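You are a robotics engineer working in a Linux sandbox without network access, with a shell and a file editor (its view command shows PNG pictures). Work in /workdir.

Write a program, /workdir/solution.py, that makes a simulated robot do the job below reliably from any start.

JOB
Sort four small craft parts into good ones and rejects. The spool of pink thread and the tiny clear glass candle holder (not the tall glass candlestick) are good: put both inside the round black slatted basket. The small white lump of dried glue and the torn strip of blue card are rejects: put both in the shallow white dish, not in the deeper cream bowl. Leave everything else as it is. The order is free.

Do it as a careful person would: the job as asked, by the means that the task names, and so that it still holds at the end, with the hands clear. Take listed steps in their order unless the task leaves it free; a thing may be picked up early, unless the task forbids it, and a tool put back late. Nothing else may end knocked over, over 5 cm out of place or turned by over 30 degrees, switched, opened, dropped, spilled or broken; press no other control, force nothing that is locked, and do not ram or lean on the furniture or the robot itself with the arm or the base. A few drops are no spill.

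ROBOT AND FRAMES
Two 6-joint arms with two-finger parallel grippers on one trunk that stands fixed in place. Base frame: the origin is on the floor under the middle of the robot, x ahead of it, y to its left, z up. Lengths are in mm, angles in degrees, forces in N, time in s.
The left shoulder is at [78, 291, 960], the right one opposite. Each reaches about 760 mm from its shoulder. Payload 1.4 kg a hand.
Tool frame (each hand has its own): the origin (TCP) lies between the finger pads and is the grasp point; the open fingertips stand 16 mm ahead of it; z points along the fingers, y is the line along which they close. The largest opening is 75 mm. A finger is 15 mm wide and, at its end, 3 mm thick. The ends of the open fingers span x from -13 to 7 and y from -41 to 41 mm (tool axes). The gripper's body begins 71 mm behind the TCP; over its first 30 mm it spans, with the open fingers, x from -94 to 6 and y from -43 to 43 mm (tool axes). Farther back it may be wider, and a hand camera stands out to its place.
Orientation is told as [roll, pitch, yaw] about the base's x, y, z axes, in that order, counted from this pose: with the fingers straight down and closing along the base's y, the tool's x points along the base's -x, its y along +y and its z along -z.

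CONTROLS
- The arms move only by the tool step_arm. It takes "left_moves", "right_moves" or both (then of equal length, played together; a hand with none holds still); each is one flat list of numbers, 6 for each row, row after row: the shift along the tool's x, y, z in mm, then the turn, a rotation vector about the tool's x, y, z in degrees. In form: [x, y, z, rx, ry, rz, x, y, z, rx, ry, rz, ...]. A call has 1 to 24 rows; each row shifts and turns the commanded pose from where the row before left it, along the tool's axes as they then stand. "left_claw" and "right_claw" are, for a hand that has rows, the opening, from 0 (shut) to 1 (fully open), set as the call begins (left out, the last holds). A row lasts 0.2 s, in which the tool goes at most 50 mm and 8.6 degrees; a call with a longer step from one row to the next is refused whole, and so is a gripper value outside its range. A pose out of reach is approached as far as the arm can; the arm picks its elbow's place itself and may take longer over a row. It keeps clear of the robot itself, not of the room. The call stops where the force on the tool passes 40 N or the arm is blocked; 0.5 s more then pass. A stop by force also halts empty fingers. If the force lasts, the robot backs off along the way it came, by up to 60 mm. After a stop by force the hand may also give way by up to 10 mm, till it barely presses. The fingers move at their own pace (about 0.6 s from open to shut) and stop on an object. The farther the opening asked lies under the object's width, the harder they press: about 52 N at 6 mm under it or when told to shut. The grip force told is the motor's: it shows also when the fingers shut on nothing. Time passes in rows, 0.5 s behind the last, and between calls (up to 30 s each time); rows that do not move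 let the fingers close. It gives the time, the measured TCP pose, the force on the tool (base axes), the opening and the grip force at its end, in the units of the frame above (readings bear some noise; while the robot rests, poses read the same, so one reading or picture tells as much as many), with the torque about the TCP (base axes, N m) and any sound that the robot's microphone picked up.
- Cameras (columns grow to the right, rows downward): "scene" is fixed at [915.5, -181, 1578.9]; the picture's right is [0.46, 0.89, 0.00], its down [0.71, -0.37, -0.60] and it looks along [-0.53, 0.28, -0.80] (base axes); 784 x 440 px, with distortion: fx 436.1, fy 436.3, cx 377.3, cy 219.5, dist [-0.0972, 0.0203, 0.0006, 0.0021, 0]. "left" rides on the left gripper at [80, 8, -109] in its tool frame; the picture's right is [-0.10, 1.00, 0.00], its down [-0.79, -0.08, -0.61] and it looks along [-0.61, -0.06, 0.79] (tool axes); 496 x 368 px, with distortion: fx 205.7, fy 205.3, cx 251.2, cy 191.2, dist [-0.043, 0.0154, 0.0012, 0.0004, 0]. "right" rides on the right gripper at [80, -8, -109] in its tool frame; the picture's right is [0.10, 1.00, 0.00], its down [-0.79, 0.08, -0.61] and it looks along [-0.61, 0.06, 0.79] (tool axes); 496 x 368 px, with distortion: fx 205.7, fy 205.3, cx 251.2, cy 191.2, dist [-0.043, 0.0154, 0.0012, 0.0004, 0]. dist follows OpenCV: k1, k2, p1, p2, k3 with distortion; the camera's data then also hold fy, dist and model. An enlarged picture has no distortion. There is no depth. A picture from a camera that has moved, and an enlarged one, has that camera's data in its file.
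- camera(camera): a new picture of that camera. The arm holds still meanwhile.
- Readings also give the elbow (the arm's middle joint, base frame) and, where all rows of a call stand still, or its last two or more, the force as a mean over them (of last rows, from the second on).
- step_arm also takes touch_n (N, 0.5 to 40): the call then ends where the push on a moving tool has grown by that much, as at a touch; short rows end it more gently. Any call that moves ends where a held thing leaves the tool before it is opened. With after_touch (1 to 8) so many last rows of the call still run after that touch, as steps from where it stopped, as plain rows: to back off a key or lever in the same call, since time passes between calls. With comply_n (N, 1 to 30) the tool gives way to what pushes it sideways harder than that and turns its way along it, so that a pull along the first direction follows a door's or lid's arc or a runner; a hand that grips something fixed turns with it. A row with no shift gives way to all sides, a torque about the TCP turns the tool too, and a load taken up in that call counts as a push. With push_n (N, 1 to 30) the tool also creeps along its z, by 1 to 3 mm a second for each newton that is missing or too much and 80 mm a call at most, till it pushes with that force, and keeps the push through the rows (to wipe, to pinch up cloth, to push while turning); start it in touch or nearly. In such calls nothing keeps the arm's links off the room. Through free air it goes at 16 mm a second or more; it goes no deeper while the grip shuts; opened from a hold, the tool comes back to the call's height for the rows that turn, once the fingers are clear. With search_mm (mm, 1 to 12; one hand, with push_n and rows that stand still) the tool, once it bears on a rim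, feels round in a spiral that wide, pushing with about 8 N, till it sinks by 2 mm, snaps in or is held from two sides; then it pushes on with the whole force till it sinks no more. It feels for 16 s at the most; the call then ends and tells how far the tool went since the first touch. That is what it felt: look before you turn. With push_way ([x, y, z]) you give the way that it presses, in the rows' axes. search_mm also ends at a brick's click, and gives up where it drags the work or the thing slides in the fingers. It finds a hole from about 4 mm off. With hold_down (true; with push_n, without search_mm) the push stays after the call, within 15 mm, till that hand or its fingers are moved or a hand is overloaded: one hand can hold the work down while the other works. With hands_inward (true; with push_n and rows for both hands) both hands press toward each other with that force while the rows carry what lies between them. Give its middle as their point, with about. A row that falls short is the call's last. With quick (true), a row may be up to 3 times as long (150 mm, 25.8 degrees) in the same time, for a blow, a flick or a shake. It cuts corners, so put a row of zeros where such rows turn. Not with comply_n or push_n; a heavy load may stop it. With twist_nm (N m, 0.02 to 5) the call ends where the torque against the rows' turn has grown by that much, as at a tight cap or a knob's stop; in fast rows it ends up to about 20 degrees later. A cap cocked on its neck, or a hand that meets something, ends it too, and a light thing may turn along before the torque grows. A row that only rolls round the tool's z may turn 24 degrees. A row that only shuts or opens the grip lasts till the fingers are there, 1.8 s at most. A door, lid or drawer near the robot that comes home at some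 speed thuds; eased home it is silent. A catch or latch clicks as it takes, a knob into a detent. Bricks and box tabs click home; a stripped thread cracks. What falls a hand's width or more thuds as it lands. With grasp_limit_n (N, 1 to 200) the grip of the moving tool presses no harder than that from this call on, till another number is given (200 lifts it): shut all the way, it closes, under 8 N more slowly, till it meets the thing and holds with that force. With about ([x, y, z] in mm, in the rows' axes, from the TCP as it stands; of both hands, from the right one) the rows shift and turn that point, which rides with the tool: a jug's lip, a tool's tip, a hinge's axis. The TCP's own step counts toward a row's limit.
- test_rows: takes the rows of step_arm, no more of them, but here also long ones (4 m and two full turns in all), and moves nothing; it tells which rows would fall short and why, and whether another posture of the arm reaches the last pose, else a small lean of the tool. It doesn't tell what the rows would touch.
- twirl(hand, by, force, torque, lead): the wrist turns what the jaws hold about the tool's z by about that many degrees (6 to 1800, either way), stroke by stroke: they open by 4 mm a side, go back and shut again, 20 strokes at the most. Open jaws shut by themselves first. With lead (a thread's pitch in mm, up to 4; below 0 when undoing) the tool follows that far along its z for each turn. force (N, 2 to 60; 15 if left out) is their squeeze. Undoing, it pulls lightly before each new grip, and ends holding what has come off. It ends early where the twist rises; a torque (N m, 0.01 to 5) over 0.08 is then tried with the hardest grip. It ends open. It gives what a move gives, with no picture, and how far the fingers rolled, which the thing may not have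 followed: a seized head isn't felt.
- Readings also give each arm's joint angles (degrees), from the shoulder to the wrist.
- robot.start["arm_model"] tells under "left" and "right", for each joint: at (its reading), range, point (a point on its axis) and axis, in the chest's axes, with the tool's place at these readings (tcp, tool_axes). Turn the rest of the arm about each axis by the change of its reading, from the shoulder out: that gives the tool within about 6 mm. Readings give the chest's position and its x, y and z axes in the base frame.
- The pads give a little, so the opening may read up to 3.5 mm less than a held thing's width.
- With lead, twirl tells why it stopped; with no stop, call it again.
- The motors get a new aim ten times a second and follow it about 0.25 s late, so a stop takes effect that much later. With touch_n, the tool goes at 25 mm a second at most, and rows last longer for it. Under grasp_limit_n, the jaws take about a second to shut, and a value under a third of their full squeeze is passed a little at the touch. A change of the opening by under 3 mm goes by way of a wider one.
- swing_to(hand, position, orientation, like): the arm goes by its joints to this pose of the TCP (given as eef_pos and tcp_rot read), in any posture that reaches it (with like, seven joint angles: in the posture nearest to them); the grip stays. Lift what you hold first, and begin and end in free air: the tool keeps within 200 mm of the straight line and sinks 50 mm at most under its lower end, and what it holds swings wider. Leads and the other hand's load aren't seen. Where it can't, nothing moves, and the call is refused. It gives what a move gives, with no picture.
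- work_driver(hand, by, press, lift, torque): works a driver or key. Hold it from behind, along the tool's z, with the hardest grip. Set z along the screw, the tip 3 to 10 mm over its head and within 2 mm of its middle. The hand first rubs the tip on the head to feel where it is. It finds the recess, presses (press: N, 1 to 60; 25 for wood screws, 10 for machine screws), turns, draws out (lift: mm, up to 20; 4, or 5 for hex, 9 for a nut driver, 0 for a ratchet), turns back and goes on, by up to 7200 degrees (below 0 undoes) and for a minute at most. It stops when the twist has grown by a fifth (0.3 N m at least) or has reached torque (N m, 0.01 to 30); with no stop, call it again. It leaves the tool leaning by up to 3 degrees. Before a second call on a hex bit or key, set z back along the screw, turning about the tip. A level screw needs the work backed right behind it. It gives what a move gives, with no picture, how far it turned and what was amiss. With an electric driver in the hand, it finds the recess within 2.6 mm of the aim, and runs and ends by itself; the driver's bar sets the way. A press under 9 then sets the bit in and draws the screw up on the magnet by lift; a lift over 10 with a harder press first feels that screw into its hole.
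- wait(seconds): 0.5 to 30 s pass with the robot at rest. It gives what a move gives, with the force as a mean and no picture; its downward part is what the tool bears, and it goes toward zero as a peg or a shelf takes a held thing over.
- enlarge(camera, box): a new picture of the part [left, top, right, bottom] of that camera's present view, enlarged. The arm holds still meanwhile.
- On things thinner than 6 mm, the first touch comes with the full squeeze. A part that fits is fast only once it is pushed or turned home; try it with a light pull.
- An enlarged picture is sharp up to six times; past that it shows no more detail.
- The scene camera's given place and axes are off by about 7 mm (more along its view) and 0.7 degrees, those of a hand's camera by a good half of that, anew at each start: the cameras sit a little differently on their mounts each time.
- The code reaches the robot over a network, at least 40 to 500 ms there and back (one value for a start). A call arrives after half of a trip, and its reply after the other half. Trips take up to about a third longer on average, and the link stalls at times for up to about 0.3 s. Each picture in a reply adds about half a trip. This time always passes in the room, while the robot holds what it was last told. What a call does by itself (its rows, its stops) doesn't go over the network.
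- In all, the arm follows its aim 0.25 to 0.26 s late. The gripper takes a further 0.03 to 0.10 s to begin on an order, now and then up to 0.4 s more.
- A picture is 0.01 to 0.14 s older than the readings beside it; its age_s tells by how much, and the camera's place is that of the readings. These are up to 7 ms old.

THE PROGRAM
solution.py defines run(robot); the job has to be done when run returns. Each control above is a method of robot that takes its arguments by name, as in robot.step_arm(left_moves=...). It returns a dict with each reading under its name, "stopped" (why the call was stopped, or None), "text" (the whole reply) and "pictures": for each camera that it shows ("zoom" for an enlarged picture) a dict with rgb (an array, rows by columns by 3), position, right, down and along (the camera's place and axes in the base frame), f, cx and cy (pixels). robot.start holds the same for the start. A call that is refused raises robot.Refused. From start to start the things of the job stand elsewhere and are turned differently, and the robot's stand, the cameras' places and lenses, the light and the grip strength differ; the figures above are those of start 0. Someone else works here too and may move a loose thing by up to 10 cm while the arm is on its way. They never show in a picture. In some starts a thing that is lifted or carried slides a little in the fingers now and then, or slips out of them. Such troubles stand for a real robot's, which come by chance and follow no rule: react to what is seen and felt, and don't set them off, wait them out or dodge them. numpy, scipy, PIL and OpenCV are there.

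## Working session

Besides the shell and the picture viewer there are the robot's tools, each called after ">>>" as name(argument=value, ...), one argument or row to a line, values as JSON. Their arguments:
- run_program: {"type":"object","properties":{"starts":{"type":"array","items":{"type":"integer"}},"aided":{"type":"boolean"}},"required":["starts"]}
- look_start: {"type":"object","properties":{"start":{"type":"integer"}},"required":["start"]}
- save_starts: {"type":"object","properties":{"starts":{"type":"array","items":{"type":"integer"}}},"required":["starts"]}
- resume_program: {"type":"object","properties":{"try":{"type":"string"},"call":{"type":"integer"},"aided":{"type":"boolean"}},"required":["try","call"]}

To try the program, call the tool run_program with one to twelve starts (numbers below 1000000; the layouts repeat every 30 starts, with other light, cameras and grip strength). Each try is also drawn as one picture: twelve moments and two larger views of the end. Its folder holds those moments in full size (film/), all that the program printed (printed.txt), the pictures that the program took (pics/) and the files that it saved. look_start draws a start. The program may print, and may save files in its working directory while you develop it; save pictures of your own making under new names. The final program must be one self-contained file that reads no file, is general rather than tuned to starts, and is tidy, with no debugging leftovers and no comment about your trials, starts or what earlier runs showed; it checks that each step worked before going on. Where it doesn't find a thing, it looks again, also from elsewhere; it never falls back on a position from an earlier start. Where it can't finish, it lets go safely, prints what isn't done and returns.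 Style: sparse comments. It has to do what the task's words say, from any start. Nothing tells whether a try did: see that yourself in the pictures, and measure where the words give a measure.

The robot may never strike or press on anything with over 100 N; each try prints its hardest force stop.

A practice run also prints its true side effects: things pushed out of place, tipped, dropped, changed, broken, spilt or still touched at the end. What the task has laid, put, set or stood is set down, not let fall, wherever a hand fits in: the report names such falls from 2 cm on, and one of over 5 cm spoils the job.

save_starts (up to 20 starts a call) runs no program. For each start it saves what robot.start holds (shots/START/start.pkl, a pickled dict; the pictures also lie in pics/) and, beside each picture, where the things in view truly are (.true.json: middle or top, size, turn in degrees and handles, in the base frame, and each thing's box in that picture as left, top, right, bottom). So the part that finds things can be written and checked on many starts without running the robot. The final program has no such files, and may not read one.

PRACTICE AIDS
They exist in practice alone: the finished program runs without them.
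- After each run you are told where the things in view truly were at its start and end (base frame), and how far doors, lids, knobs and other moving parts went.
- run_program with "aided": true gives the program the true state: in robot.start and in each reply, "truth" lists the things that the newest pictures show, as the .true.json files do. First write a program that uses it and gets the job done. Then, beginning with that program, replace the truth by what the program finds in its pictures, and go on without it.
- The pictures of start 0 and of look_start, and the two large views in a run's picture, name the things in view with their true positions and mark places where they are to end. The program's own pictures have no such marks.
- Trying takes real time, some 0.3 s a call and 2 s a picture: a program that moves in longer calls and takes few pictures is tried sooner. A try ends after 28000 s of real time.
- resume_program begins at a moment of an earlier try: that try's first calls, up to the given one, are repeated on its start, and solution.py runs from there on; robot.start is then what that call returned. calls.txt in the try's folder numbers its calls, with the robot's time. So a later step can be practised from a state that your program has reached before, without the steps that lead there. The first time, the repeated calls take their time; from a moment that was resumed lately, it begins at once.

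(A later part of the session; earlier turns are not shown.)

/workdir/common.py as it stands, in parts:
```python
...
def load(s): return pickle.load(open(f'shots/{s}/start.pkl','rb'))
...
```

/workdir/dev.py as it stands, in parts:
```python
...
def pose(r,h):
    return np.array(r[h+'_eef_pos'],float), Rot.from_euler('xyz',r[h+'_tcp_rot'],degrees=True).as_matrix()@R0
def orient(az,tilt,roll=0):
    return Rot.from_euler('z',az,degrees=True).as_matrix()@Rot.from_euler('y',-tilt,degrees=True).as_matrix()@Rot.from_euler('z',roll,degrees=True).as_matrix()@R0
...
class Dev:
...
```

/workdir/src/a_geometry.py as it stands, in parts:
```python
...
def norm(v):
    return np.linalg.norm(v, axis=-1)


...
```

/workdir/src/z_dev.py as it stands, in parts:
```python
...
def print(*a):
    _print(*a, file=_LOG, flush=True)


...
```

```bash
cd /workdir && cat runs/009_start0/dev.txt | cut -c1-190
```

```text
  look #9 match [100. 100.] twist [-1.1 -0.6 -2.2] shift [-1.9  0.1  1.4] mounts 1
PICK glue 16.8
  look #11 match [93. 91.] twist [-0.1 -1.1 -2.4] shift [-2.8 -3.6 -4.6] mounts 2
  above    #14 miss [ 0.3 -0.1  0.2] cmd [-0.4  1.3 -3.6] tips 36.1 F [ 0.  -1.   2.2] gap 58.0 0.1 obj(tool) [16.5  0.1 44.9] z 756.0 tilt 19
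  down     #15 miss [1.  3.4 2.6] cmd [-1.1 -2.2 -6. ] tips 3.4 F [ 0.3 -0.9  1.6] gap 58.0 0.1 obj(tool) [ 5.  -2.5 14.3] z 756.0 tilt 19
  settled  #16 miss [-0.1  0.7 -1.3] cmd [-1.  -2.9 -4.7] tips -0.4 F [-1.9 -5.8  3.6] gap 58.0 0.1 obj(tool) [ 1.1 -0.7 11.8] z 756.0 tilt 19
  press    #17 miss [ 0.4  0.4 -1.4] cmd [-1.5 -2.6 -7.6] tips -0.5 F [-0.9 -1.6  3.1] gap 58.0 0.2 obj(tool) [ 1.3 -0.2 11.6] z 756.0 tilt 19
  press    #18 miss [ 0.4  0.4 -1.6] cmd [ -1.5  -2.6 -10.4] tips -0.7 F [-0.2 -2.5  4.8] gap 58.0 0.1 obj(tool) [ 1.2 -0.2 11.4] z 756.0 tilt 19
  press    #19 miss [ 0.1  0.6 -1.7] cmd [ -1.2  -2.8 -13.3] tips -0.7 F [-1.4 -3.5  6.2] gap 58.0 0.3 obj(tool) [ 1.1 -0.5 11.4] z 756.0 tilt 19
  settled  #19 miss [ 0.1  0.6 -1.7] cmd [ -1.2  -2.8 -13.3] tips -0.7 F [-1.4 -3.5  6.2] gap 58.0 0.3 obj(tool) [ 1.1 -0.5 11.4] z 756.0 tilt 19
  look #20 match [80. 67.] twist [-0.1 -1.  -2.4] shift [-2.5 -4.9 -2.9] mounts 2
  shut     #21 miss [ 2.3  1.7 -1.9] cmd [0. 0. 0.] tips -1.0 F [-1.1 -3.3  5.2] gap 33.2 14.0 obj(tool) [ 3.9 -3.2  9.8] z 756.0 tilt 19
  lifted   #22 miss [ -3.1  -6.8 -22.9] cmd [0. 0. 0.] tips 20.7 F [ 2.3  2.6 -0.8] gap 33.2 14.1 obj(tool) [ 4.8 -2.7 10.7] z 777.0 tilt 21
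  carried  #23 miss [-1.   6.4 17. ] cmd [0. 0. 0.] tips 66.9 F [0.9 0.9 1.1] gap 33.2 13.7 obj(tool) [6.8 0.2 9.7] z 827.0 tilt 32
  look #24 match [ 96. 100.] twist [-0.6  1.  -1.7] shift [-1.  -3.4 -4.1] mounts 2
fall 0
  above    #26 miss [0.1 0.4 0.6] cmd [-0.1 -0.4 -0.6] tips 15.1 F [0.  0.  1.9] gap 33.2 13.5 obj(tool) [8.2 1.2 8.8] z 774.0 tilt 31
  set      #29 miss [2.7 2.3 4.8] cmd [0. 0. 0.] tips 7.2 F [ 0.1 -0.6  3.1] gap 33.2 14.0 obj(tool) [8.5 0.7 7.7] z 767.0 tilt 31
  open     #30 miss [4.3 3.4 7.6] cmd [-1.6 -1.1 -2.8] tips 8.5 F [0.6 0.3 0. ] gap 45.1 0.1 obj(tool) [11.1  2.7 12.6] z 764.0 tilt 19
  left     #32 miss [ -4.6  -5.2 -32.7] cmd [-0.5  0.1  1.1] tips 38.5 F [ 4.8  3.2 -0.6] gap 75.0 0.1 obj(tool) [23.8  0.4 45.3] z 764.0 tilt 19
  look #33 match [ 83. 100.] twist [-0.9  1.1 -1.5] shift [-0.4 -3.4 -4.7] mounts 3
PICK card 51.0
  look #35 match [100.  92.] twist [-0.7 -0.6 -2.2] shift [-2.  -1.1 -2.3] mounts 4
  above    #38 miss [-0.9  0.3 -0.8] cmd [-0.2 -2.1 -8.6] tips 35.2 F [-6.6 -3.3  0.5] gap 42.4 0.0 obj(tool) [ 8.1 -0.8 42.8] z 759.0 tilt 0
  down     #39 miss [2.7 1.8 4.9] cmd [0. 0. 0.] tips 5.9 F [-2.7  0.1  1.8] gap 42.4 0.0 obj(tool) [ 4.   1.1 13.6] z 759.0 tilt 0
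  settled  #40 miss [ 0.4  0.1 -0.5] cmd [-0.4 -0.1  0.5] tips 0.5 F [1.9 0.3 2.1] gap 42.4 0.0 obj(tool) [-0.1  0.3  9.1] z 759.0 tilt 0
  press    #41 miss [-0.3 -0.4 -2.9] cmd [ 0.3  0.4 -0.1] tips -1.9 F [1.1 0.1 2.7] gap 42.4 0.0 obj(tool) [-1.5  0.1  7. ] z 759.0 tilt 0
  press    #42 miss [-0.3 -0.3 -3.1] cmd [ 0.3  0.3 -2.9] tips -2.1 F [-1.  -0.8  3.9] gap 42.4 0.1 obj(tool) [-1.5 -0.   6.8] z 759.0 tilt 0
  press    #43 miss [-0.3 -0.3 -3.3] cmd [ 0.3  0.3 -5.7] tips -2.3 F [-1.  -1.6  5.5] gap 42.2 0.1 obj(tool) [-1.6 -0.   6.6] z 759.0 tilt 0
  settled  #46 miss [ 0.1 -0.5 -2.3] cmd [0.5 1.6 2.2] tips -1.4 F [-5.5 -3.1  1. ] gap 42.4 0.1 obj(tool) [-1.2  0.4  7.6] z 759.0 tilt 0
  look #47 match [89.  0.] twist [-0.2 -0.5 -2.5] shift [-1.1 -1.2 -0.7] mounts 4
  shut     #48 miss [ 0.7  0.3 -2.7] cmd [-0.1  0.8  2.6] tips -1.7 F [-4.3 -3.   2. ] gap 17.0 6.4 obj(tool) [-1.  -1.7  6.1] z 760.0 tilt 1
  lifted   #49 miss [ -4.1  -4.6 -17.1] cmd [0. 0. 0.] tips 26.2 F [-1.  -1.  -2.1] gap 17.0 6.6 obj(tool) [-1.7 -0.1  7.1] z 787.0 tilt 2
  carried  #50 miss [ 4.8  1.  22.4] cmd [0. 0. 0.] tips 92.0 F [1.2 0.6 2.6] gap 17.0 6.2 obj(tool) [-1.4 -2.3  8.3] z 854.0 tilt 38
  look #51 match [ 89. 100.] twist [ 0.4  0.6 -1.9] shift [-0.4 -3.4 -2.7] mounts 4
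  carried  #52 miss [-0.7 -1.6 -3.7] cmd [0.7 1.6 3.7] tips 65.7 F [-4.8 -4.8  0.8] gap 17.0 6.2 obj(tool) [-0.6  0.3  8.2] z 828.0 tilt 39
  look #53 match [79. 99.] twist [ 0.4  0.5 -2. ] shift [-0.  -4.2 -3.5] mounts 4
fall 3
  above    #59 miss [-0.5 -0.4 -2.9] cmd [ 2.3 -0.6 10.2] tips 31.1 F [-1.5 -1.6 -0.7] gap 17.0 5.8 obj(tool) [-1.8  2.5  7.6] z 795.0 tilt 35
  set      #62 miss [ 0.2  0.1 -1.4] cmd [2.9 0.3 6.6] tips 20.6 F [-1.7 -1.8  1.3] gap 17.0 6.6 obj(tool) [-1.8  2.6  8.4] z 784.0 tilt 31
  open     #63 miss [-0.1  0.5 -1.2] cmd [ 3.2 -0.1  6.4] tips 19.4 F [-0.4 -1.   0.2] gap 29.2 0.0 obj(tool) [ 4.6  6.4 15.5] z 774.0 tilt 36
  left     #65 miss [ -3.4  -2.5 -22.4] cmd [-0.1 -0.1 -0.6] tips 64.0 F [ 1.2  1.1 -2.4] gap 75.0 0.1 obj(tool) [37.4 16.6 52.2] z 774.0 tilt 36
  look #66 match [89. 97.] twist [ 0.1  1.  -0.6] shift [ 0.5 -4.5 -4.6] mounts 5
PICK spool 94.6
  look #68 match [100.  92.] twist [ 0.1  0.1 -2.4] shift [-2.5 -3.4 -3.4] mounts 6
  above    #73 miss [ 0.7 -1.2 -1.5] cmd [1.2 1.4 4.5] tips 59.5 F [-5.  -4.4  0.7] gap 54.0 0.0 obj(tool) [36.6  1.7 41. ] z 771.0 tilt 0
  down     #74 miss [2.4 0.6 2.2] cmd [-0.5 -0.4  0.8] tips 28.2 F [-0.7  0.4  1.8] gap 54.0 0.1 obj(tool) [16.2  1.4 17.1] z 771.0 tilt 0
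  settled  #75 miss [ 0.7 -0.  -0. ] cmd [-1.2 -0.3  0.8] tips 26.0 F [0.9 0.7 2.7] gap 54.0 0.1 obj(tool) [13.5  0.5 16.8] z 771.0 tilt 0
  look #76 match [95. 59.] twist [ 0.  -0.6 -2.2] shift [-5.1 -4.  -4. ] mounts 6
  shut     #77 miss [-0.3 -0.6 -2. ] cmd [-0.2  0.3  2.8] tips 24.1 F [-1.4  0.1  1.6] gap 26.9 14.7 obj(tool) [10.5 -1.3 15.5] z 772.0 tilt 0
  lifted   #78 miss [ -3.3  -3.9 -15.9] cmd [0. 0. 0.] tips 52.9 F [ 3.3  3.1 -3.6] gap 26.9 14.7 obj(tool) [11.9 -1.  16.9] z 799.0 tilt 2
  carried  #79 miss [ 0.7  3.  19.4] cmd [0. 0. 0.] tips 146.9 F [-7.  -2.7 -1.6] gap 26.9 14.8 obj(tool) [ 9.   3.8 18.2] z 894.0 tilt 6
  look #80 match [97.  0.] twist [ 0.4  0.7 -2.6] shift [-2.  2. -1.] mounts 6
fall 0
  above    #85 miss [ 1.3  0.3 -0.1] cmd [-0.3  2.2  2.1] tips 40.2 F [-8.5 -3.7  1.2] gap 26.9 14.8 obj(tool) [13.1 -2.7 17.1] z 785.0 tilt 2
  set      #88 miss [2.4 1.8 3.3] cmd [-6.7 -1.5 -7. ] tips 31.5 F [8.9 3.3 0.9] gap 26.9 14.8 obj(tool) [14.3 -3.9 17.8] z 775.0 tilt 0
  open     #89 miss [-2.8 -1.  -7.4] cmd [-1.5  1.3  3.7] tips 20.6 F [1.3 0.7 0. ] gap 38.9 0.0 obj(tool) [ 2.1 -3.8 14.6] z 775.0 tilt 0
  left     #91 miss [  0.7  -1.9 -16.1] cmd [-0.3  0.2 -3.1] tips 136.3 F [ 4.3  2.5 -1.7] gap 75.0 0.0 obj(tool) [95.1 -2.  84.3] z 775.0 tilt 0
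  look #92 match [ 96. 100.] twist [ 0.4  0.8 -2.5] shift [-2.5  1.6 -2.3] mounts 7
PICK glass 132.7
  look #94 match [100.  85.] twist [ 0.2 -0.4 -3. ] shift [-3.9  0.  -2.5] mounts 8
  above    #97 miss [-0.3 -0.1  0. ] cmd [ 0.3  0.1 -0. ] tips 51.2 F [0.3 1.  2.6] gap 55.9 0.1 obj(tool) [34.2 -0.3 41.5] z 764.0 tilt 0
  down     #98 miss [-1.4  0.1 -0.4] cmd [ 1.4 -0.1  0.4] tips 15.7 F [0.3 0.2 3.1] gap 55.9 0.1 obj(tool) [ 8.6 -0.9 17. ] z 764.0 tilt 0
  settled  #98 miss [-1.4  0.1 -0.4] cmd [ 1.4 -0.1  0.4] tips 15.7 F [0.3 0.2 3.1] gap 55.9 0.1 obj(tool) [ 8.6 -0.9 17. ] z 764.0 tilt 0
  look #99 match [76. 61.] twist [-6.8 -0.5 -3. ] shift [  7.7  -6.3 -10.2] mounts 8
  shut     #100 miss [-1.8  0.1 -1.7] cmd [ 1.8 -0.1  1.7] tips 14.5 F [-1.  -0.4  1.8] gap 29.8 15.0 obj(tool) [ 7.6 -3.7 16.2] z 764.0 tilt 0
  lifted   #101 miss [ -4.2  -4.6 -14.3] cmd [0. 0. 0.] tips 45.1 F [ 0.2 -1.  -2.8] gap 29.8 14.8 obj(tool) [ 7.7 -4.  16.9] z 794.0 tilt 2
  carried  #103 miss [-1.   0.2 -1.1] cmd [ 1.  -0.2  1.1] tips 117.2 F [-15.8  -8.6  -1.4] gap 29.8 15.1 obj(tool) [ 7.7  1.6 18. ] z 868.0 tilt 16
  look #104 match [94.  0.] twist [ 1.   0.6 -3.3] shift [-0.8 -1.6 -1. ] mounts 8
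fall 11
  above    #108 miss [ 0.3  0.5 -1.2] cmd [-1.4  0.8 -0.1] tips 42.0 F [-3.1 -0.7  0.6] gap 29.8 15.3 obj(tool) [ 9.8  2.2 17.5] z 790.0 tilt 11
  set      #111 miss [ 0.  -1.  -0.8] cmd [-1.1  0.2  1.3] tips 30.4 F [-9.7 -5.1  1.7] gap 29.8 15.0 obj(tool) [10.1  2.1 17.4] z 778.0 tilt 10
  open     #112 miss [-0.7 -0.9 -1.4] cmd [-0.4  0.1  1.9] tips 29.5 F [ 2.6  2.  -0.5] gap 42.0 0.0 obj(tool) [15.4  1.8 26. ] z 768.0 tilt 0
  left     #114 miss [ -0.4  -2.4 -18.3] cmd [ 0.2  0.  -2.6] tips 123.6 F [-0.5 -0.8 -2. ] gap 75.0 0.0 obj(tool) [97.  -3.3 76.1] z 768.0 tilt 0
  look #115 match [98.  0.] twist [ 0.7  0.9 -3. ] shift [-1.1 -1.2 -2.6] mounts 9
end
```

View /workdir/runs/009_start0/film.png

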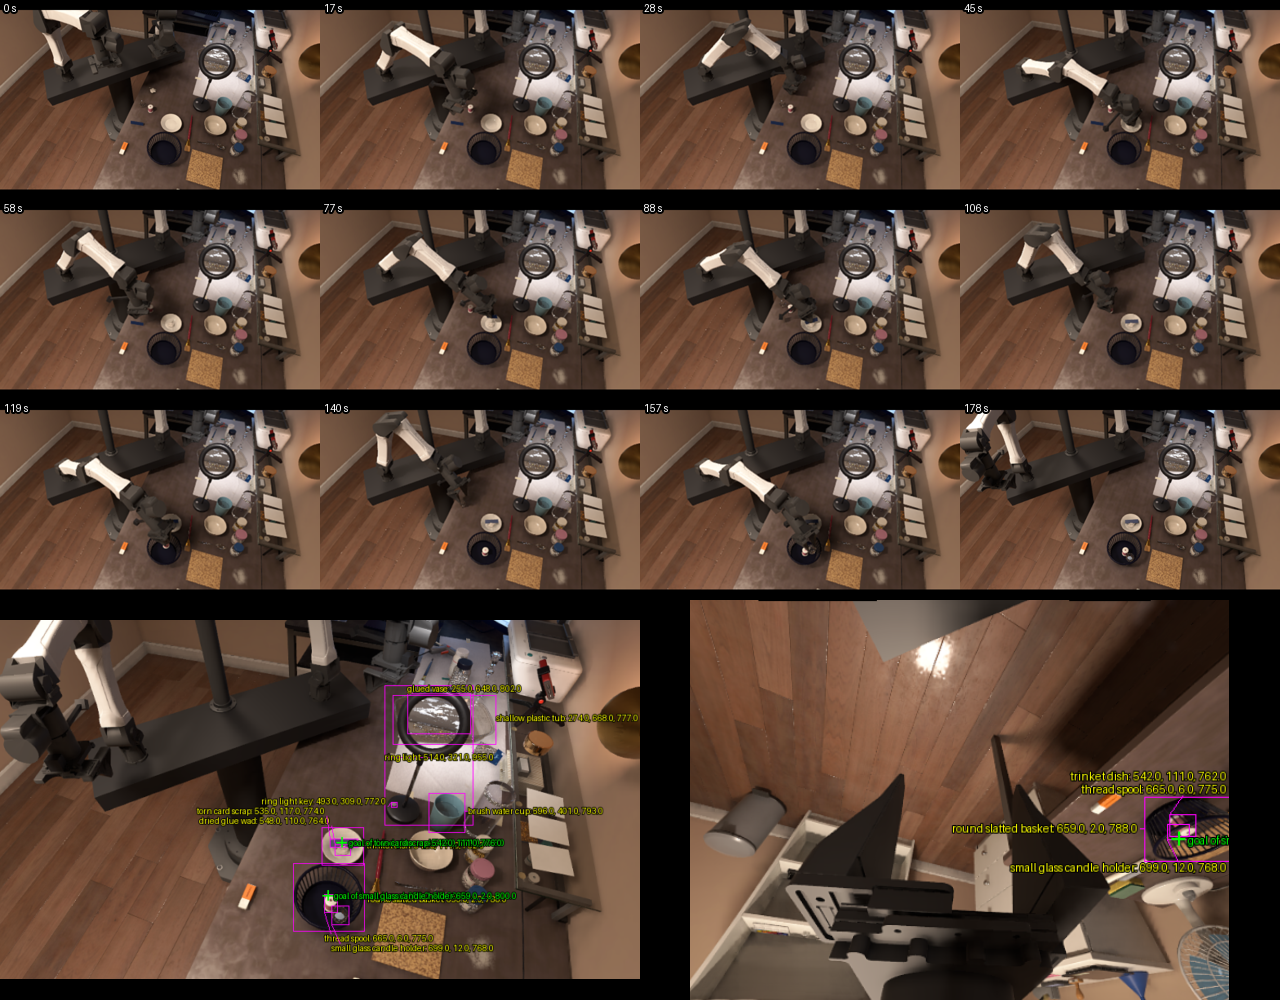

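```bash
cd /workdir && sed -n '/PICK spool/,$p' runs/009_start4/dev.txt | cut -c1-190; python3 - <<'EOF'
import pickle,glob
seen=set()
for f in glob.glob('/workdir/runs/00[3-7]*/log.pkl'):
    for tag,d in pickle.load(open(f,'rb')):
        t=d.get('text','')
        for l in t.splitlines():
            if ':' in l and l.split(':')[0] in d: continue
            k=''.join(c for c in l if not c.isdigit())[:60]
            if k not in seen and tag in('go','claw'): seen.add(k);print(f[-20:],tag,repr(l[:330]),d.get('stopped'))
print([k for k in d])
EOF
head -5 runs/009_start4/calls.txt | cut -c1-300
```

```text
PICK spool 100.4
  look #73 match [100.  93.] twist [-2.1 -2.3  0.5] shift [-2.9  4.4 -2.7] mounts 4
  above    #78 miss [ 0.7 -0.8 -1.7] cmd [-0.3 -1.3 -5.5] tips 53.7 F [0.2 1.  0.1] gap 53.6 0.1 obj(tool) [23.6  1.1 44.3] z 771.0 tilt 0
  down     #79 miss [3.  1.6 4.5] cmd [ -2.6  -3.7 -11.7] tips 24.9 F [-0.1  0.6  1.4] gap 53.6 0.2 obj(tool) [12.3  1.4 17.5] z 771.0 tilt 0
  settled  #80 miss [-0.  -0.3  0.2] cmd [ -2.5  -3.4 -12. ] tips 20.6 F [1.5 1.3 1.5] gap 53.6 0.1 obj(tool) [ 7.1  0.1 15.6] z 771.0 tilt 0
  look #81 match [98. 65.] twist [-2.1 -2.3  0.8] shift [-1.3  2.3 -2.3] mounts 4
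  shut     #82 miss [-0.6 -0.1 -1.4] cmd [ -1.9  -3.6 -10.4] tips 19.0 F [-2.7 -1.4  1.4] gap 27.0 15.0 obj(tool) [ 5.6 -6.7 13.5] z 772.0 tilt 0
  lifted   #83 miss [-1.9 -1.4  1.4] cmd [ 1.9  1.4 -1.4] tips 65.4 F [ 1.   0.7 -1.4] gap 27.0 15.4 obj(tool) [ 5.5 -7.2 15.1] z 817.0 tilt 0
  carried  #84 miss [-2.6  1.  15.1] cmd [0. 0. 0.] tips 137.8 F [-7.9 -3.6 -1.8] gap 27.0 15.2 obj(tool) [ 6.6 -2.4 17.6] z 887.0 tilt 6
  look #85 match [ 98. 100.] twist [-2.6 -0.6  0.7] shift [-1.9  2.8  0. ] mounts 4
fall 0
  above    #93 miss [-2.1 -2.  -5.2] cmd [0. 0. 0.] tips 30.1 F [ 2.5  0.6 -2.4] gap 27.0 15.3 obj(tool) [ 7.8 -3.9 20.4] z 776.0 tilt 0
  set      #96 miss [4.1 2.1 5.5] cmd [0. 0. 0.] tips 28.8 F [10.7  6.5  3.3] gap 27.0 15.2 obj(tool) [ 7.2 -4.4 20.5] z 775.0 tilt 0
  open     #97 miss [ -6.9  -2.8 -12.5] cmd [0. 0. 0.] tips 10.7 F [-5.4 -2.   0.5] gap 39.2 0.1 obj(tool) [-12.6  -4.3  10.6] z 775.0 tilt 0
  left     #99 miss [-0.3  0.  -2.9] cmd [ 0.3 -0.   2.9] tips 144.4 F [-2.7 -1.6 -1.5] gap 74.9 0.0 obj(tool) [ 77.6  -3.  112.5] z 775.0 tilt 0
  look #100 match [100. 100.] twist [-2.8 -0.3  0.8] shift [ 0.4 -0.2  0.1] mounts 5
PICK glass 143.5
  look #102 match [100.  88.] twist [-2.5 -1.4  0.6] shift [-4.2  0.2  0.8] mounts 6
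  above    #105 miss [-0.8  1.  -0.7] cmd [ 0.6 -1.5 -1. ] tips 45.6 F [ 2.8  1.6 -0.1] gap 57.2 0.0 obj(tool) [25.7 -1.2 41.5] z 764.0 tilt 0
  down     #106 miss [-0.7  0.5 -0.3] cmd [ 0.5 -1.  -1.4] tips 11.0 F [1.1 0.2 3. ] gap 55.8 0.0 obj(tool) [ 5.7 -0.7 13.3] z 764.0 tilt 0
  settled  #106 miss [-0.7  0.5 -0.3] cmd [ 0.5 -1.  -1.4] tips 11.0 F [1.1 0.2 3. ] gap 55.8 0.0 obj(tool) [ 5.7 -0.7 13.3] z 764.0 tilt 0
  look #107 match [100.  68.] twist [-2.1 -2.   1.4] shift [-3.9 -2.5 -1.3] mounts 6
  shut     #108 miss [-0.6  0.2 -0.8] cmd [ 0.4 -0.7 -0.9] tips 10.5 F [-1.8 -0.6  1.2] gap 30.6 16.5 obj(tool) [ 5.7 -3.4 12.7] z 764.0 tilt 0
  lifted   #109 miss [-5.7 -3.2 -9.6] cmd [5.7 3.2 9.6] tips 45.8 F [ 0.4 -0.4 -3.1] gap 30.6 15.3 obj(tool) [ 6.1 -3.9 12.9] z 799.0 tilt 1
  carried  #110 miss [-3.9  3.2  0.7] cmd [ 3.9 -3.2 -0.7] tips 114.4 F [2.9 1.3 1.3] gap 29.9 16.4 obj(tool) [ 9.6  2.5 13.4] z 866.0 tilt 10
  look #111 match [95.  0.] twist [-2.7 -0.3  0.7] shift [-2.4  1.3 -0.4] mounts 6
  carried  #112 miss [-2.2  2.5 -4.4] cmd [ 2.2 -2.5  4.4] tips 109.5 F [ 8.9  4.5 -0.4] gap 29.9 16.7 obj(tool) [ 9.7  1.1 12.1] z 861.0 tilt 8
  look #113 match [95.  0.] twist [-2.9 -0.3  1.5] shift [-1.8  1.8 -0.8] mounts 6
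fall 0
  MOVED thread spool [620.0, -22.0, 775.0] [625.0, -20.0, 778.0] call 118
  MOVED thread spool [625.0, -20.0, 778.0] [595.0, -26.0, 768.0] call 119
  above    #119 miss [ -2.6  -3.1 -13.1] cmd [ 2.6  3.1 13.1] tips 14.1 F [-10.2  -4.2   1.1] gap 29.9 15.2 obj(tool) [ 8.6 -1.7  9.8] z 768.0 tilt 0
  set      #119 miss [-2.6 -3.1 -1.1] cmd [ 2.6  3.1 13.1] tips 14.1 F [-10.2  -4.2   1.1] gap 29.9 15.2 obj(tool) [ 8.6 -1.7  9.8] z 768.0 tilt 0
  open     #120 miss [-5.7 -3.8 -2. ] cmd [0. 0. 0.] tips 13.1 F [-6.9 -3.5  0.5] gap 42.8 0.0 obj(tool) [ 5.4 -1.9 11.1] z 768.0 tilt 0
  left     #122 miss [ -2.1  -1.8 -15.3] cmd [ 0.6 -0.5 -0.8] tips 123.2 F [6.4 3.  0. ] gap 74.9 0.1 obj(tool) [82.6 -4.9 90.4] z 768.0 tilt 0
  look #123 match [97.  0.] twist [-2.8 -0.2  1.4] shift [-1.2  0.1 -1.2] mounts 7
end
['stopped', 'text', '2.42 times; it has an f, cx and cy of its own', 'truth', 'pictures']
1 5.4 s step_arm
2 6.5 s step_arm
3 12.0 s step_arm
4 12.9 s step_arm
5 13.1 s camera
```

```bash
cd /workdir && python3 - <<'EOF'
import pickle,glob,numpy as np
from dev import pose
n=0
for f in sorted(glob.glob('/workdir/runs/00[3-7]*/log.pkl')):
    for tag,d in pickle.load(open(f,'rb')):
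        if tag=='go':
            e=np.linalg.norm(pose(d,'right')[0]-d['cmd']['right'][0])
            if n==0 or e>14 or d['stopped']:
                n+=1
                if n<5: print(f,e,repr(d['text']),[k for k in d if 'left' not in k],'\n')
print(n)
EOF
```

```text
Traceback (most recent call last):
  File "<stdin>", line 7, in <module>
KeyError: 'cmd'
```

```bash
cd /workdir && cat > solution.py <<'EOF'
import sys; sys.path.insert(0,'/workdir')
from dev import *
def run(robot):
    d=Dev(robot);h='right';out=open('dev.txt','w')
    def go(p,R,tag='',**k):
        r=d.go(h,p,R,quiet=True,**k);q,Q=pose(r,h)
        print(tag,np.array(p),'err',q-p,Rot.from_matrix(Q@R.T).as_rotvec(degrees=True),'F',r['right_wrist_force'],r['stopped'],r['time'],file=out);return r
    R=orient(10,25);p=np.array([520,-215,900.])
    r=go(p,R);print(r['text'],file=out)
    for dz in(-40,-5,-5,3,3,3,3,3,3,20,0,-3,-3,-3,-3,-3,-3,-3):
        p=p+[0,0,dz];go(p,R,'dz%d'%dz,v=8)
    for dy in(20,-2,-2,-2,-2,-2,-2):
        p=p+[0,dy,0];go(p,R,'dy%d'%dy,v=8)
    R=orient(10,50);p=np.array([700,-190,900.]);go(p,R,'far')
    for dz in(-40,-5,-5,3,3,3,3,3,3,20,0,-3,-3,-3,-3,-3,-3,-3):
        p=p+[0,0,dz];go(p,R,'dz%d'%dz,v=8)
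    r=go(p+[80,0,0],R,'short',v=10);print(r['text'],[k for k in r],file=out)
    d.cmd[h]=(p+[80,0,0],R);go(p+[80,0,0],R,'zero');go(p,R,'back')
    d.cmd[h]=pose(d.last,h)
    R=orient(10,25);p=np.array([640,-215,830.]);go(p+[-60,0,0],R,'near')
    p=np.array([580,-215,740.]);r=go(p,R,'touch',v=5,touch_n=4);print(r['text'],file=out)
    p=pose(r,h)[0];go(p,R,'zero');go(p,R,'zero');go(p+[0,0,30],R,'up');go(p+[0,0,10],R,'down')
    r=go(p-[0,0,20],R,'touch2',v=3,touch_n=2);p=pose(r,h)[0];go(p,R,'zero');go(p+[0,0,30],R,'up');go(p+[0,0,10],R,'down')
    out.close()
EOF
```

```text
(no output)
```

>>> run_program(
  starts=[19],
  aided=true,
)

```text
start 19: the program ran to its end; ended at 59 s after 58 calls; force stops 0; side effects: none; picture: runs/010_start19/film.png
truly, at the start (base frame, mm): thread spool middle [479.0, 33.0, 771.0], turned -93.0 degrees; round slatted basket middle [730.0, 2.0, 788.0], turned -45.0 degrees; small glass candle holder middle [540.0, -18.0, 764.0], turned -52.0 degrees; dried glue wad middle [371.0, 93.0, 756.0], turned -23.0 degrees; trinket dish middle [474.0, 185.0, 762.0], turned -138.0 degrees; torn card scrap middle [490.0, -66.0, 759.0], turned -178.0 degrees; ring light middle [585.0, 321.0, 955.0], turned -45.0 degrees; ring light key middle [564.0, 309.0, 772.0], slid to -0.0 (shut 0.0, open 2.0)
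truly, at the end (base frame, mm): thread spool middle [479.0, 33.0, 771.0], turned -93.0 degrees; round slatted basket middle [730.0, 2.0, 788.0], turned -45.0 degrees; small glass candle holder middle [540.0, -18.0, 764.0], turned -52.0 degrees; dried glue wad middle [371.0, 93.0, 756.0], turned -23.0 degrees; trinket dish middle [474.0, 185.0, 762.0], turned -138.0 degrees; torn card scrap middle [490.0, -66.0, 759.0], turned -178.0 degrees; eraser middle [624.0, -161.0, 756.0], turned -45.0 degrees; ring light middle [585.0, 321.0, 955.0], turned -45.0 degrees; ring light key middle [564.0, 309.0, 772.0], slid to -0.0 (shut 0.0, open 2.0); wide glue brush middle [695.0, 175.0, 756.0], turned -41.0 degrees; long dinner candle middle [970.0, -84.0, 761.0], turned -135.0 degrees; short candle middle [973.0, -38.0, 761.0], turned -135.0 degrees
truly, parts that move: ring light key slides from 0 (shut) to 2 (open) mm: -0 at the start, -0 to -0 on the way, -0 at the end
```

```bash
cd /workdir && cat runs/010_start19/dev.txt | cut -c1-400 | grep -v '^left_'
```

```text
 [ 520. -215.  900.] err [-2.1  2.2  0.8] [-0.1  0.3 -0.1] F [-8.4, -1.1, -1.4] None 2.8
time: 2.8
right_eef_pos: [517.9, -212.8, 900.8]
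right_tcp_rot: [-0.1, -24.7, 9.9]
right_wrist_force: [-8.4, -1.1, -1.4]
right_wrist_torque: [-0.03, -0.03, -0.06]
right_finger_gap: 75.1
right_grip_force: 0.1
right_joint angles: [10.9, 31.5, 0.0, 83.1, 40.7, 90.5, 0.9]
right_elbow: [215.0, -270.1, 1185.0]
right joints allow a turn about the tool's z of: [120.0, -120.0]
chest position: [-0.1, -0.1, 959.8]
chest axes: [[1.0, 0.0, 0.0], [0.0, 1.0, 0.0], [0.0, 0.0, 1.0]]
dz-40 [ 520. -215.  860.] err [1.4 2.1 6.4] [ 0.  -0.7 -0.1] F [-0.1, 2.0, 1.5] None 4.5
dz-5 [ 520. -215.  855.] err [1.1 1.6 5.8] [ 0.  -0.6 -0.1] F [-4.1, 1.7, 1.8] None 5.3
dz-5 [ 520. -215.  850.] err [0.9 2.  6.1] [ 0.  -0.7 -0.1] F [-0.3, 0.6, 0.7] None 6.1
dz3 [ 520. -215.  853.] err [0.5 1.7 3.2] [ 0.  -0.6 -0.1] F [0.0, 0.0, 0.9] None 7.0
dz3 [ 520. -215.  856.] err [-0.9  1.4  0.2] [-0.1 -0.2 -0.1] F [0.4, 1.3, 0.5] None 7.8
dz3 [ 520. -215.  859.] err [-2.5  1.  -3.1] [-0.1  0.2 -0.1] F [-5.8, -1.4, -1.6] None 8.7
dz3 [ 520. -215.  862.] err [-2.1  1.1 -3.9] [-0.1  0.3 -0.1] F [-2.0, 0.5, -1.0] None 9.5
dz3 [ 520. -215.  865.] err [-2.2  1.  -5.3] [-0.2  0.4 -0.1] F [2.3, 0.0, -1.2] None 10.4
dz3 [ 520. -215.  868.] err [-3.   0.9 -7. ] [-0.2  0.7 -0.1] F [-1.6, 0.4, -2.6] None 11.2
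dz20 [ 520. -215.  888.] err [-3.1  0.5 -9.2] [-0.3  1.  -0.1] F [-0.2, 0.7, -3.0] None 12.5
dz0 [ 520. -215.  888.] err [-3.   0.5 -9.1] [-0.3  1.  -0.1] F [-0.6, 1.3, -1.4] None 13.3
dz-3 [ 520. -215.  885.] err [-2.6  0.6 -6.3] [-0.3  1.  -0.1] F [1.4, 0.7, -0.4] None 14.2
dz-3 [ 520. -215.  882.] err [-1.  1. -3.] [-0.2  0.5 -0.1] F [3.9, 1.3, 1.4] None 15.1
dz-3 [ 520. -215.  879.] err [-0.6  1.  -1.8] [-0.1  0.3 -0.2] F [4.4, 1.4, 1.0] None 15.9
dz-3 [ 520. -215.  876.] err [-0.3  0.8 -0.1] [-0.1  0.2 -0.2] F [1.1, -0.3, 1.1] None 16.7
dz-3 [ 520. -215.  873.] err [0.7 1.3 1.4] [-0.1 -0.1 -0.2] F [1.1, 1.1, 0.7] None 17.6
dz-3 [ 520. -215.  870.] err [0.2 1.1 2.2] [-0.1 -0.2 -0.2] F [2.1, 0.7, 0.7] None 18.4
dz-3 [ 520. -215.  867.] err [1.2 1.1 5.3] [-0.  -0.4 -0.2] F [0.6, 0.8, 2.0] None 19.2
dy20 [ 520. -195.  867.] err [-2.3 -0.5  1.8] [0.3 0.  0.1] F [-4.6, -1.3, -0.9] None 20.5
dy-2 [ 520. -197.  867.] err [-2.2  0.5  1.8] [ 0.3 -0.1  0. ] F [-2.8, -1.6, -0.5] None 21.4
dy-2 [ 520. -199.  867.] err [-1.9  1.6  1.6] [ 0.3 -0.1 -0.1] F [-3.0, -1.2, 0.4] None 22.2
dy-2 [ 520. -201.  867.] err [-1.7  2.   1.9] [ 0.2 -0.1 -0.1] F [-2.1, 0.1, 0.4] None 23.2
dy-2 [ 520. -203.  867.] err [-1.1  1.5  1.8] [ 0.1 -0.1 -0.3] F [-2.2, -0.1, 0.6] None 24.0
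dy-2 [ 520. -205.  867.] err [-0.1  1.5  1.9] [ 0.  -0.2 -0.2] F [0.4, 0.2, 1.1] None 24.9
dy-2 [ 520. -207.  867.] err [0.1 2.  1.8] [ 0.  -0.2 -0.2] F [1.3, 0.0, 0.0] None 25.8
far [ 700. -190.  900.] err [-1.6  1.6  4. ] [ 0.1 -0.5 -0.1] F [-13.6, -2.2, -0.8] None 27.8
dz-40 [ 700. -190.  860.] err [1.  2.2 9.8] [ 0.2 -0.6 -0.1] F [0.7, 0.7, 1.4] None 29.5
dz-5 [ 700. -190.  855.] err [1.4 2.3 9.3] [ 0.2 -0.6 -0.1] F [-0.1, 1.3, 2.3] None 30.4
dz-5 [ 700. -190.  850.] err [2.  2.7 9.8] [ 0.2 -0.7 -0.1] F [6.6, 1.9, 1.7] None 31.2
dz3 [ 700. -190.  853.] err [1.  1.7 5.1] [ 0.1 -0.5 -0.1] F [-8.8, -1.4, -0.5] None 32.1
dz3 [ 700. -190.  856.] err [0.6 1.2 2.1] [ 0.1 -0.4 -0.2] F [-3.6, -0.1, -0.1] None 32.9
dz3 [ 700. -190.  859.] err [ 0.1  1.4 -0.5] [ 0.1 -0.2 -0.2] F [-1.6, -0.5, 0.1] None 33.8
dz3 [ 700. -190.  862.] err [-1.2  0.9 -4.2] [ 0.   0.3 -0.2] F [3.9, 0.4, -1.6] None 34.7
dz3 [ 700. -190.  865.] err [-2.4  0.9 -7.3] [-0.   0.6 -0.2] F [-3.9, 0.6, -1.4] None 35.5
dz3 [ 700. -190.  868.] err [-2.6  0.2 -9.7] [-0.1  0.8 -0.2] F [-9.6, -0.3, -1.4] None 36.5
dz20 [ 700. -190.  888.] err [ -3.1   0.2 -15.2] [-0.2  1.3 -0.2] F [8.6, 2.5, -1.9] None 37.7
dz0 [ 700. -190.  888.] err [ -3.1   0.4 -15.5] [-0.2  1.3 -0.2] F [1.4, 2.0, -2.6] None 38.6
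dz-3 [ 700. -190.  885.] err [ -2.9   0.6 -12.1] [-0.1  1.2 -0.2] F [6.1, 0.5, -0.2] None 39.4
dz-3 [ 700. -190.  882.] err [-2.3  0.6 -9.3] [-0.1  1.1 -0.2] F [1.8, 0.6, -1.9] None 40.2
dz-3 [ 700. -190.  879.] err [-1.3  0.8 -7.1] [-0.1  0.8 -0.2] F [6.7, 1.8, 0.1] None 41.1
dz-3 [ 700. -190.  876.] err [-2.   0.3 -6.9] [-0.1  0.9 -0.2] F [6.3, 1.4, 0.4] None 42.0
dz-3 [ 700. -190.  873.] err [-0.3  0.7 -2.8] [-0.   0.4 -0.2] F [5.6, 1.6, 0.9] None 42.8
dz-3 [ 700. -190.  870.] err [-1.1  0.9 -2.5] [-0.   0.6 -0.2] F [0.9, -0.8, 0.0] None 43.7
dz-3 [ 700. -190.  867.] err [0.  0.6 0.5] [ 0.   0.2 -0.2] F [9.7, 1.6, 0.7] None 44.5
short [ 780. -190.  867.] err [-43.    2.1  11.2] [ 0.4 -1.5 -0.2] F [-7.8, -1.3, 1.1] None 46.0
time: 46.0
right_eef_pos: [737.0, -187.9, 878.2]
right_tcp_rot: [0.2, -51.5, 9.6]
right_wrist_force: [-7.8, -1.3, 1.1]
right_wrist_torque: [0.0, -0.11, -0.07]
right_finger_gap: 75.1
right_grip_force: 0.1
right_joint angles: [9.3, 76.2, 0.0, 18.7, 33.7, 89.6, -0.2]
right_elbow: [333.1, -255.0, 1023.1]
right hand out of reach, approached as far as the arm can: row 4 (row 4: the arm is stretched; short by 6.0 mm and 0.0 degrees)
right joints allow a turn about the tool's z of: [120.0, -120.0]
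chest position: [-0.1, -0.1, 959.8]
chest axes: [[1.0, 0.0, 0.0], [0.0, 1.0, 0.0], [0.0, 0.0, 1.0]] ['stopped', 'text', 'time', 'left_eef_pos', 'left_tcp_rot', 'left_wrist_force', 'left_wrist_torque', 'left_finger_gap', 'left_grip_force', 'left_joint angles', 'left_elbow', 'right_eef_pos', 'right_tcp_rot', 'right_wrist_force', 'right_wrist_torque', 'right_finger_gap', 'right_grip_force', 'right_joint angles', 'right_elbow', 'right h
zero [ 780. -190.  867.] err [-47.1   1.2  -1.5] [ 0.1  0.3 -0.2] F [-6.2, -0.1, 1.1] None 46.8
back [ 700. -190.  867.] err [-47.9  -2.9 -12.3] [-0.3  1.9  0.1] F [10.5, 0.8, -1.8] None 48.1
near [ 580. -215.  830.] err [ 7.1  5.2 17.4] [ 0.6 -2.9  0. ] F [-6.7, 0.2, 1.0] None 49.5
touch [ 580. -215.  740.] err [ 5.   6.  77.1] [ 0.5 -2.2  0.1] F [0.6, 0.0, -0.5] stopped in row 8 (right hand): the force on the tool changed by as much as was asked; the commanded pose now lies on the row's line, as far along as the tool got 51.7
time: 51.7
right_eef_pos: [585.0, -209.0, 817.1]
right_tcp_rot: [0.1, -27.3, 10.1]
right_wrist_force: [0.6, 0.0, -0.5]
right_wrist_torque: [0.0, 0.01, 0.01]
right_finger_gap: 75.1
right_grip_force: 0.1
right_joint angles: [9.8, 50.0, 0.0, 72.1, 30.7, 89.8, -0.2]
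right_elbow: [278.8, -262.1, 1130.0]
right joints allow a turn about the tool's z of: [120.0, -120.0]
chest position: [-0.1, -0.1, 959.8]
chest axes: [[1.0, 0.0, 0.0], [0.0, 1.0, 0.0], [0.0, 0.0, 1.0]]
stopped in row 8 (right hand): the force on the tool changed by as much as was asked; the commanded pose now lies on the row's line, as far along as the tool got
zero [ 585.  -209.   817.1] err [1.6 1.5 7.1] [ 0.1 -1.   0.2] F [-11.5, -3.0, 0.7] None 52.5
zero [ 585.  -209.   817.1] err [2.  0.4 7.2] [ 0.2 -0.9  0.1] F [-3.0, -0.1, 0.0] None 53.4
up [ 585.  -209.   847.1] err [-3.1 -0.5 -9.5] [-0.2  1.   0.1] F [-2.7, -1.2, -1.8] None 54.4
down [ 585.  -209.   827.1] err [ 3.7 -0.1  6.3] [ 0.1 -0.8  0.1] F [2.9, 1.2, 1.8] None 55.2
touch2 [ 585.  -209.   797.1] err [ 2.  -0.4 34.6] [ 0.1 -0.5 -0. ] F [-3.7, 0.4, 1.1] stopped in row 1 (right hand): the force on the tool changed by as much as was asked; the commanded pose now lies on the row's line, as far along as the tool got 56.0
zero [ 587.  -209.4  831.7] err [-1.   0.7  3.4] [ 0.  -0.1  0.1] F [4.0, 1.0, 0.6] None 56.9
up [ 587.  -209.4  861.7] err [-4.9  0.1 -9. ] [-0.3  1.4  0.1] F [-7.4, -1.9, -1.7] None 57.8
down [ 587.  -209.4  841.7] err [-0.7 -0.2  1.8] [-0.   0.2  0. ] F [1.8, 1.7, 0.5] None 58.6
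```

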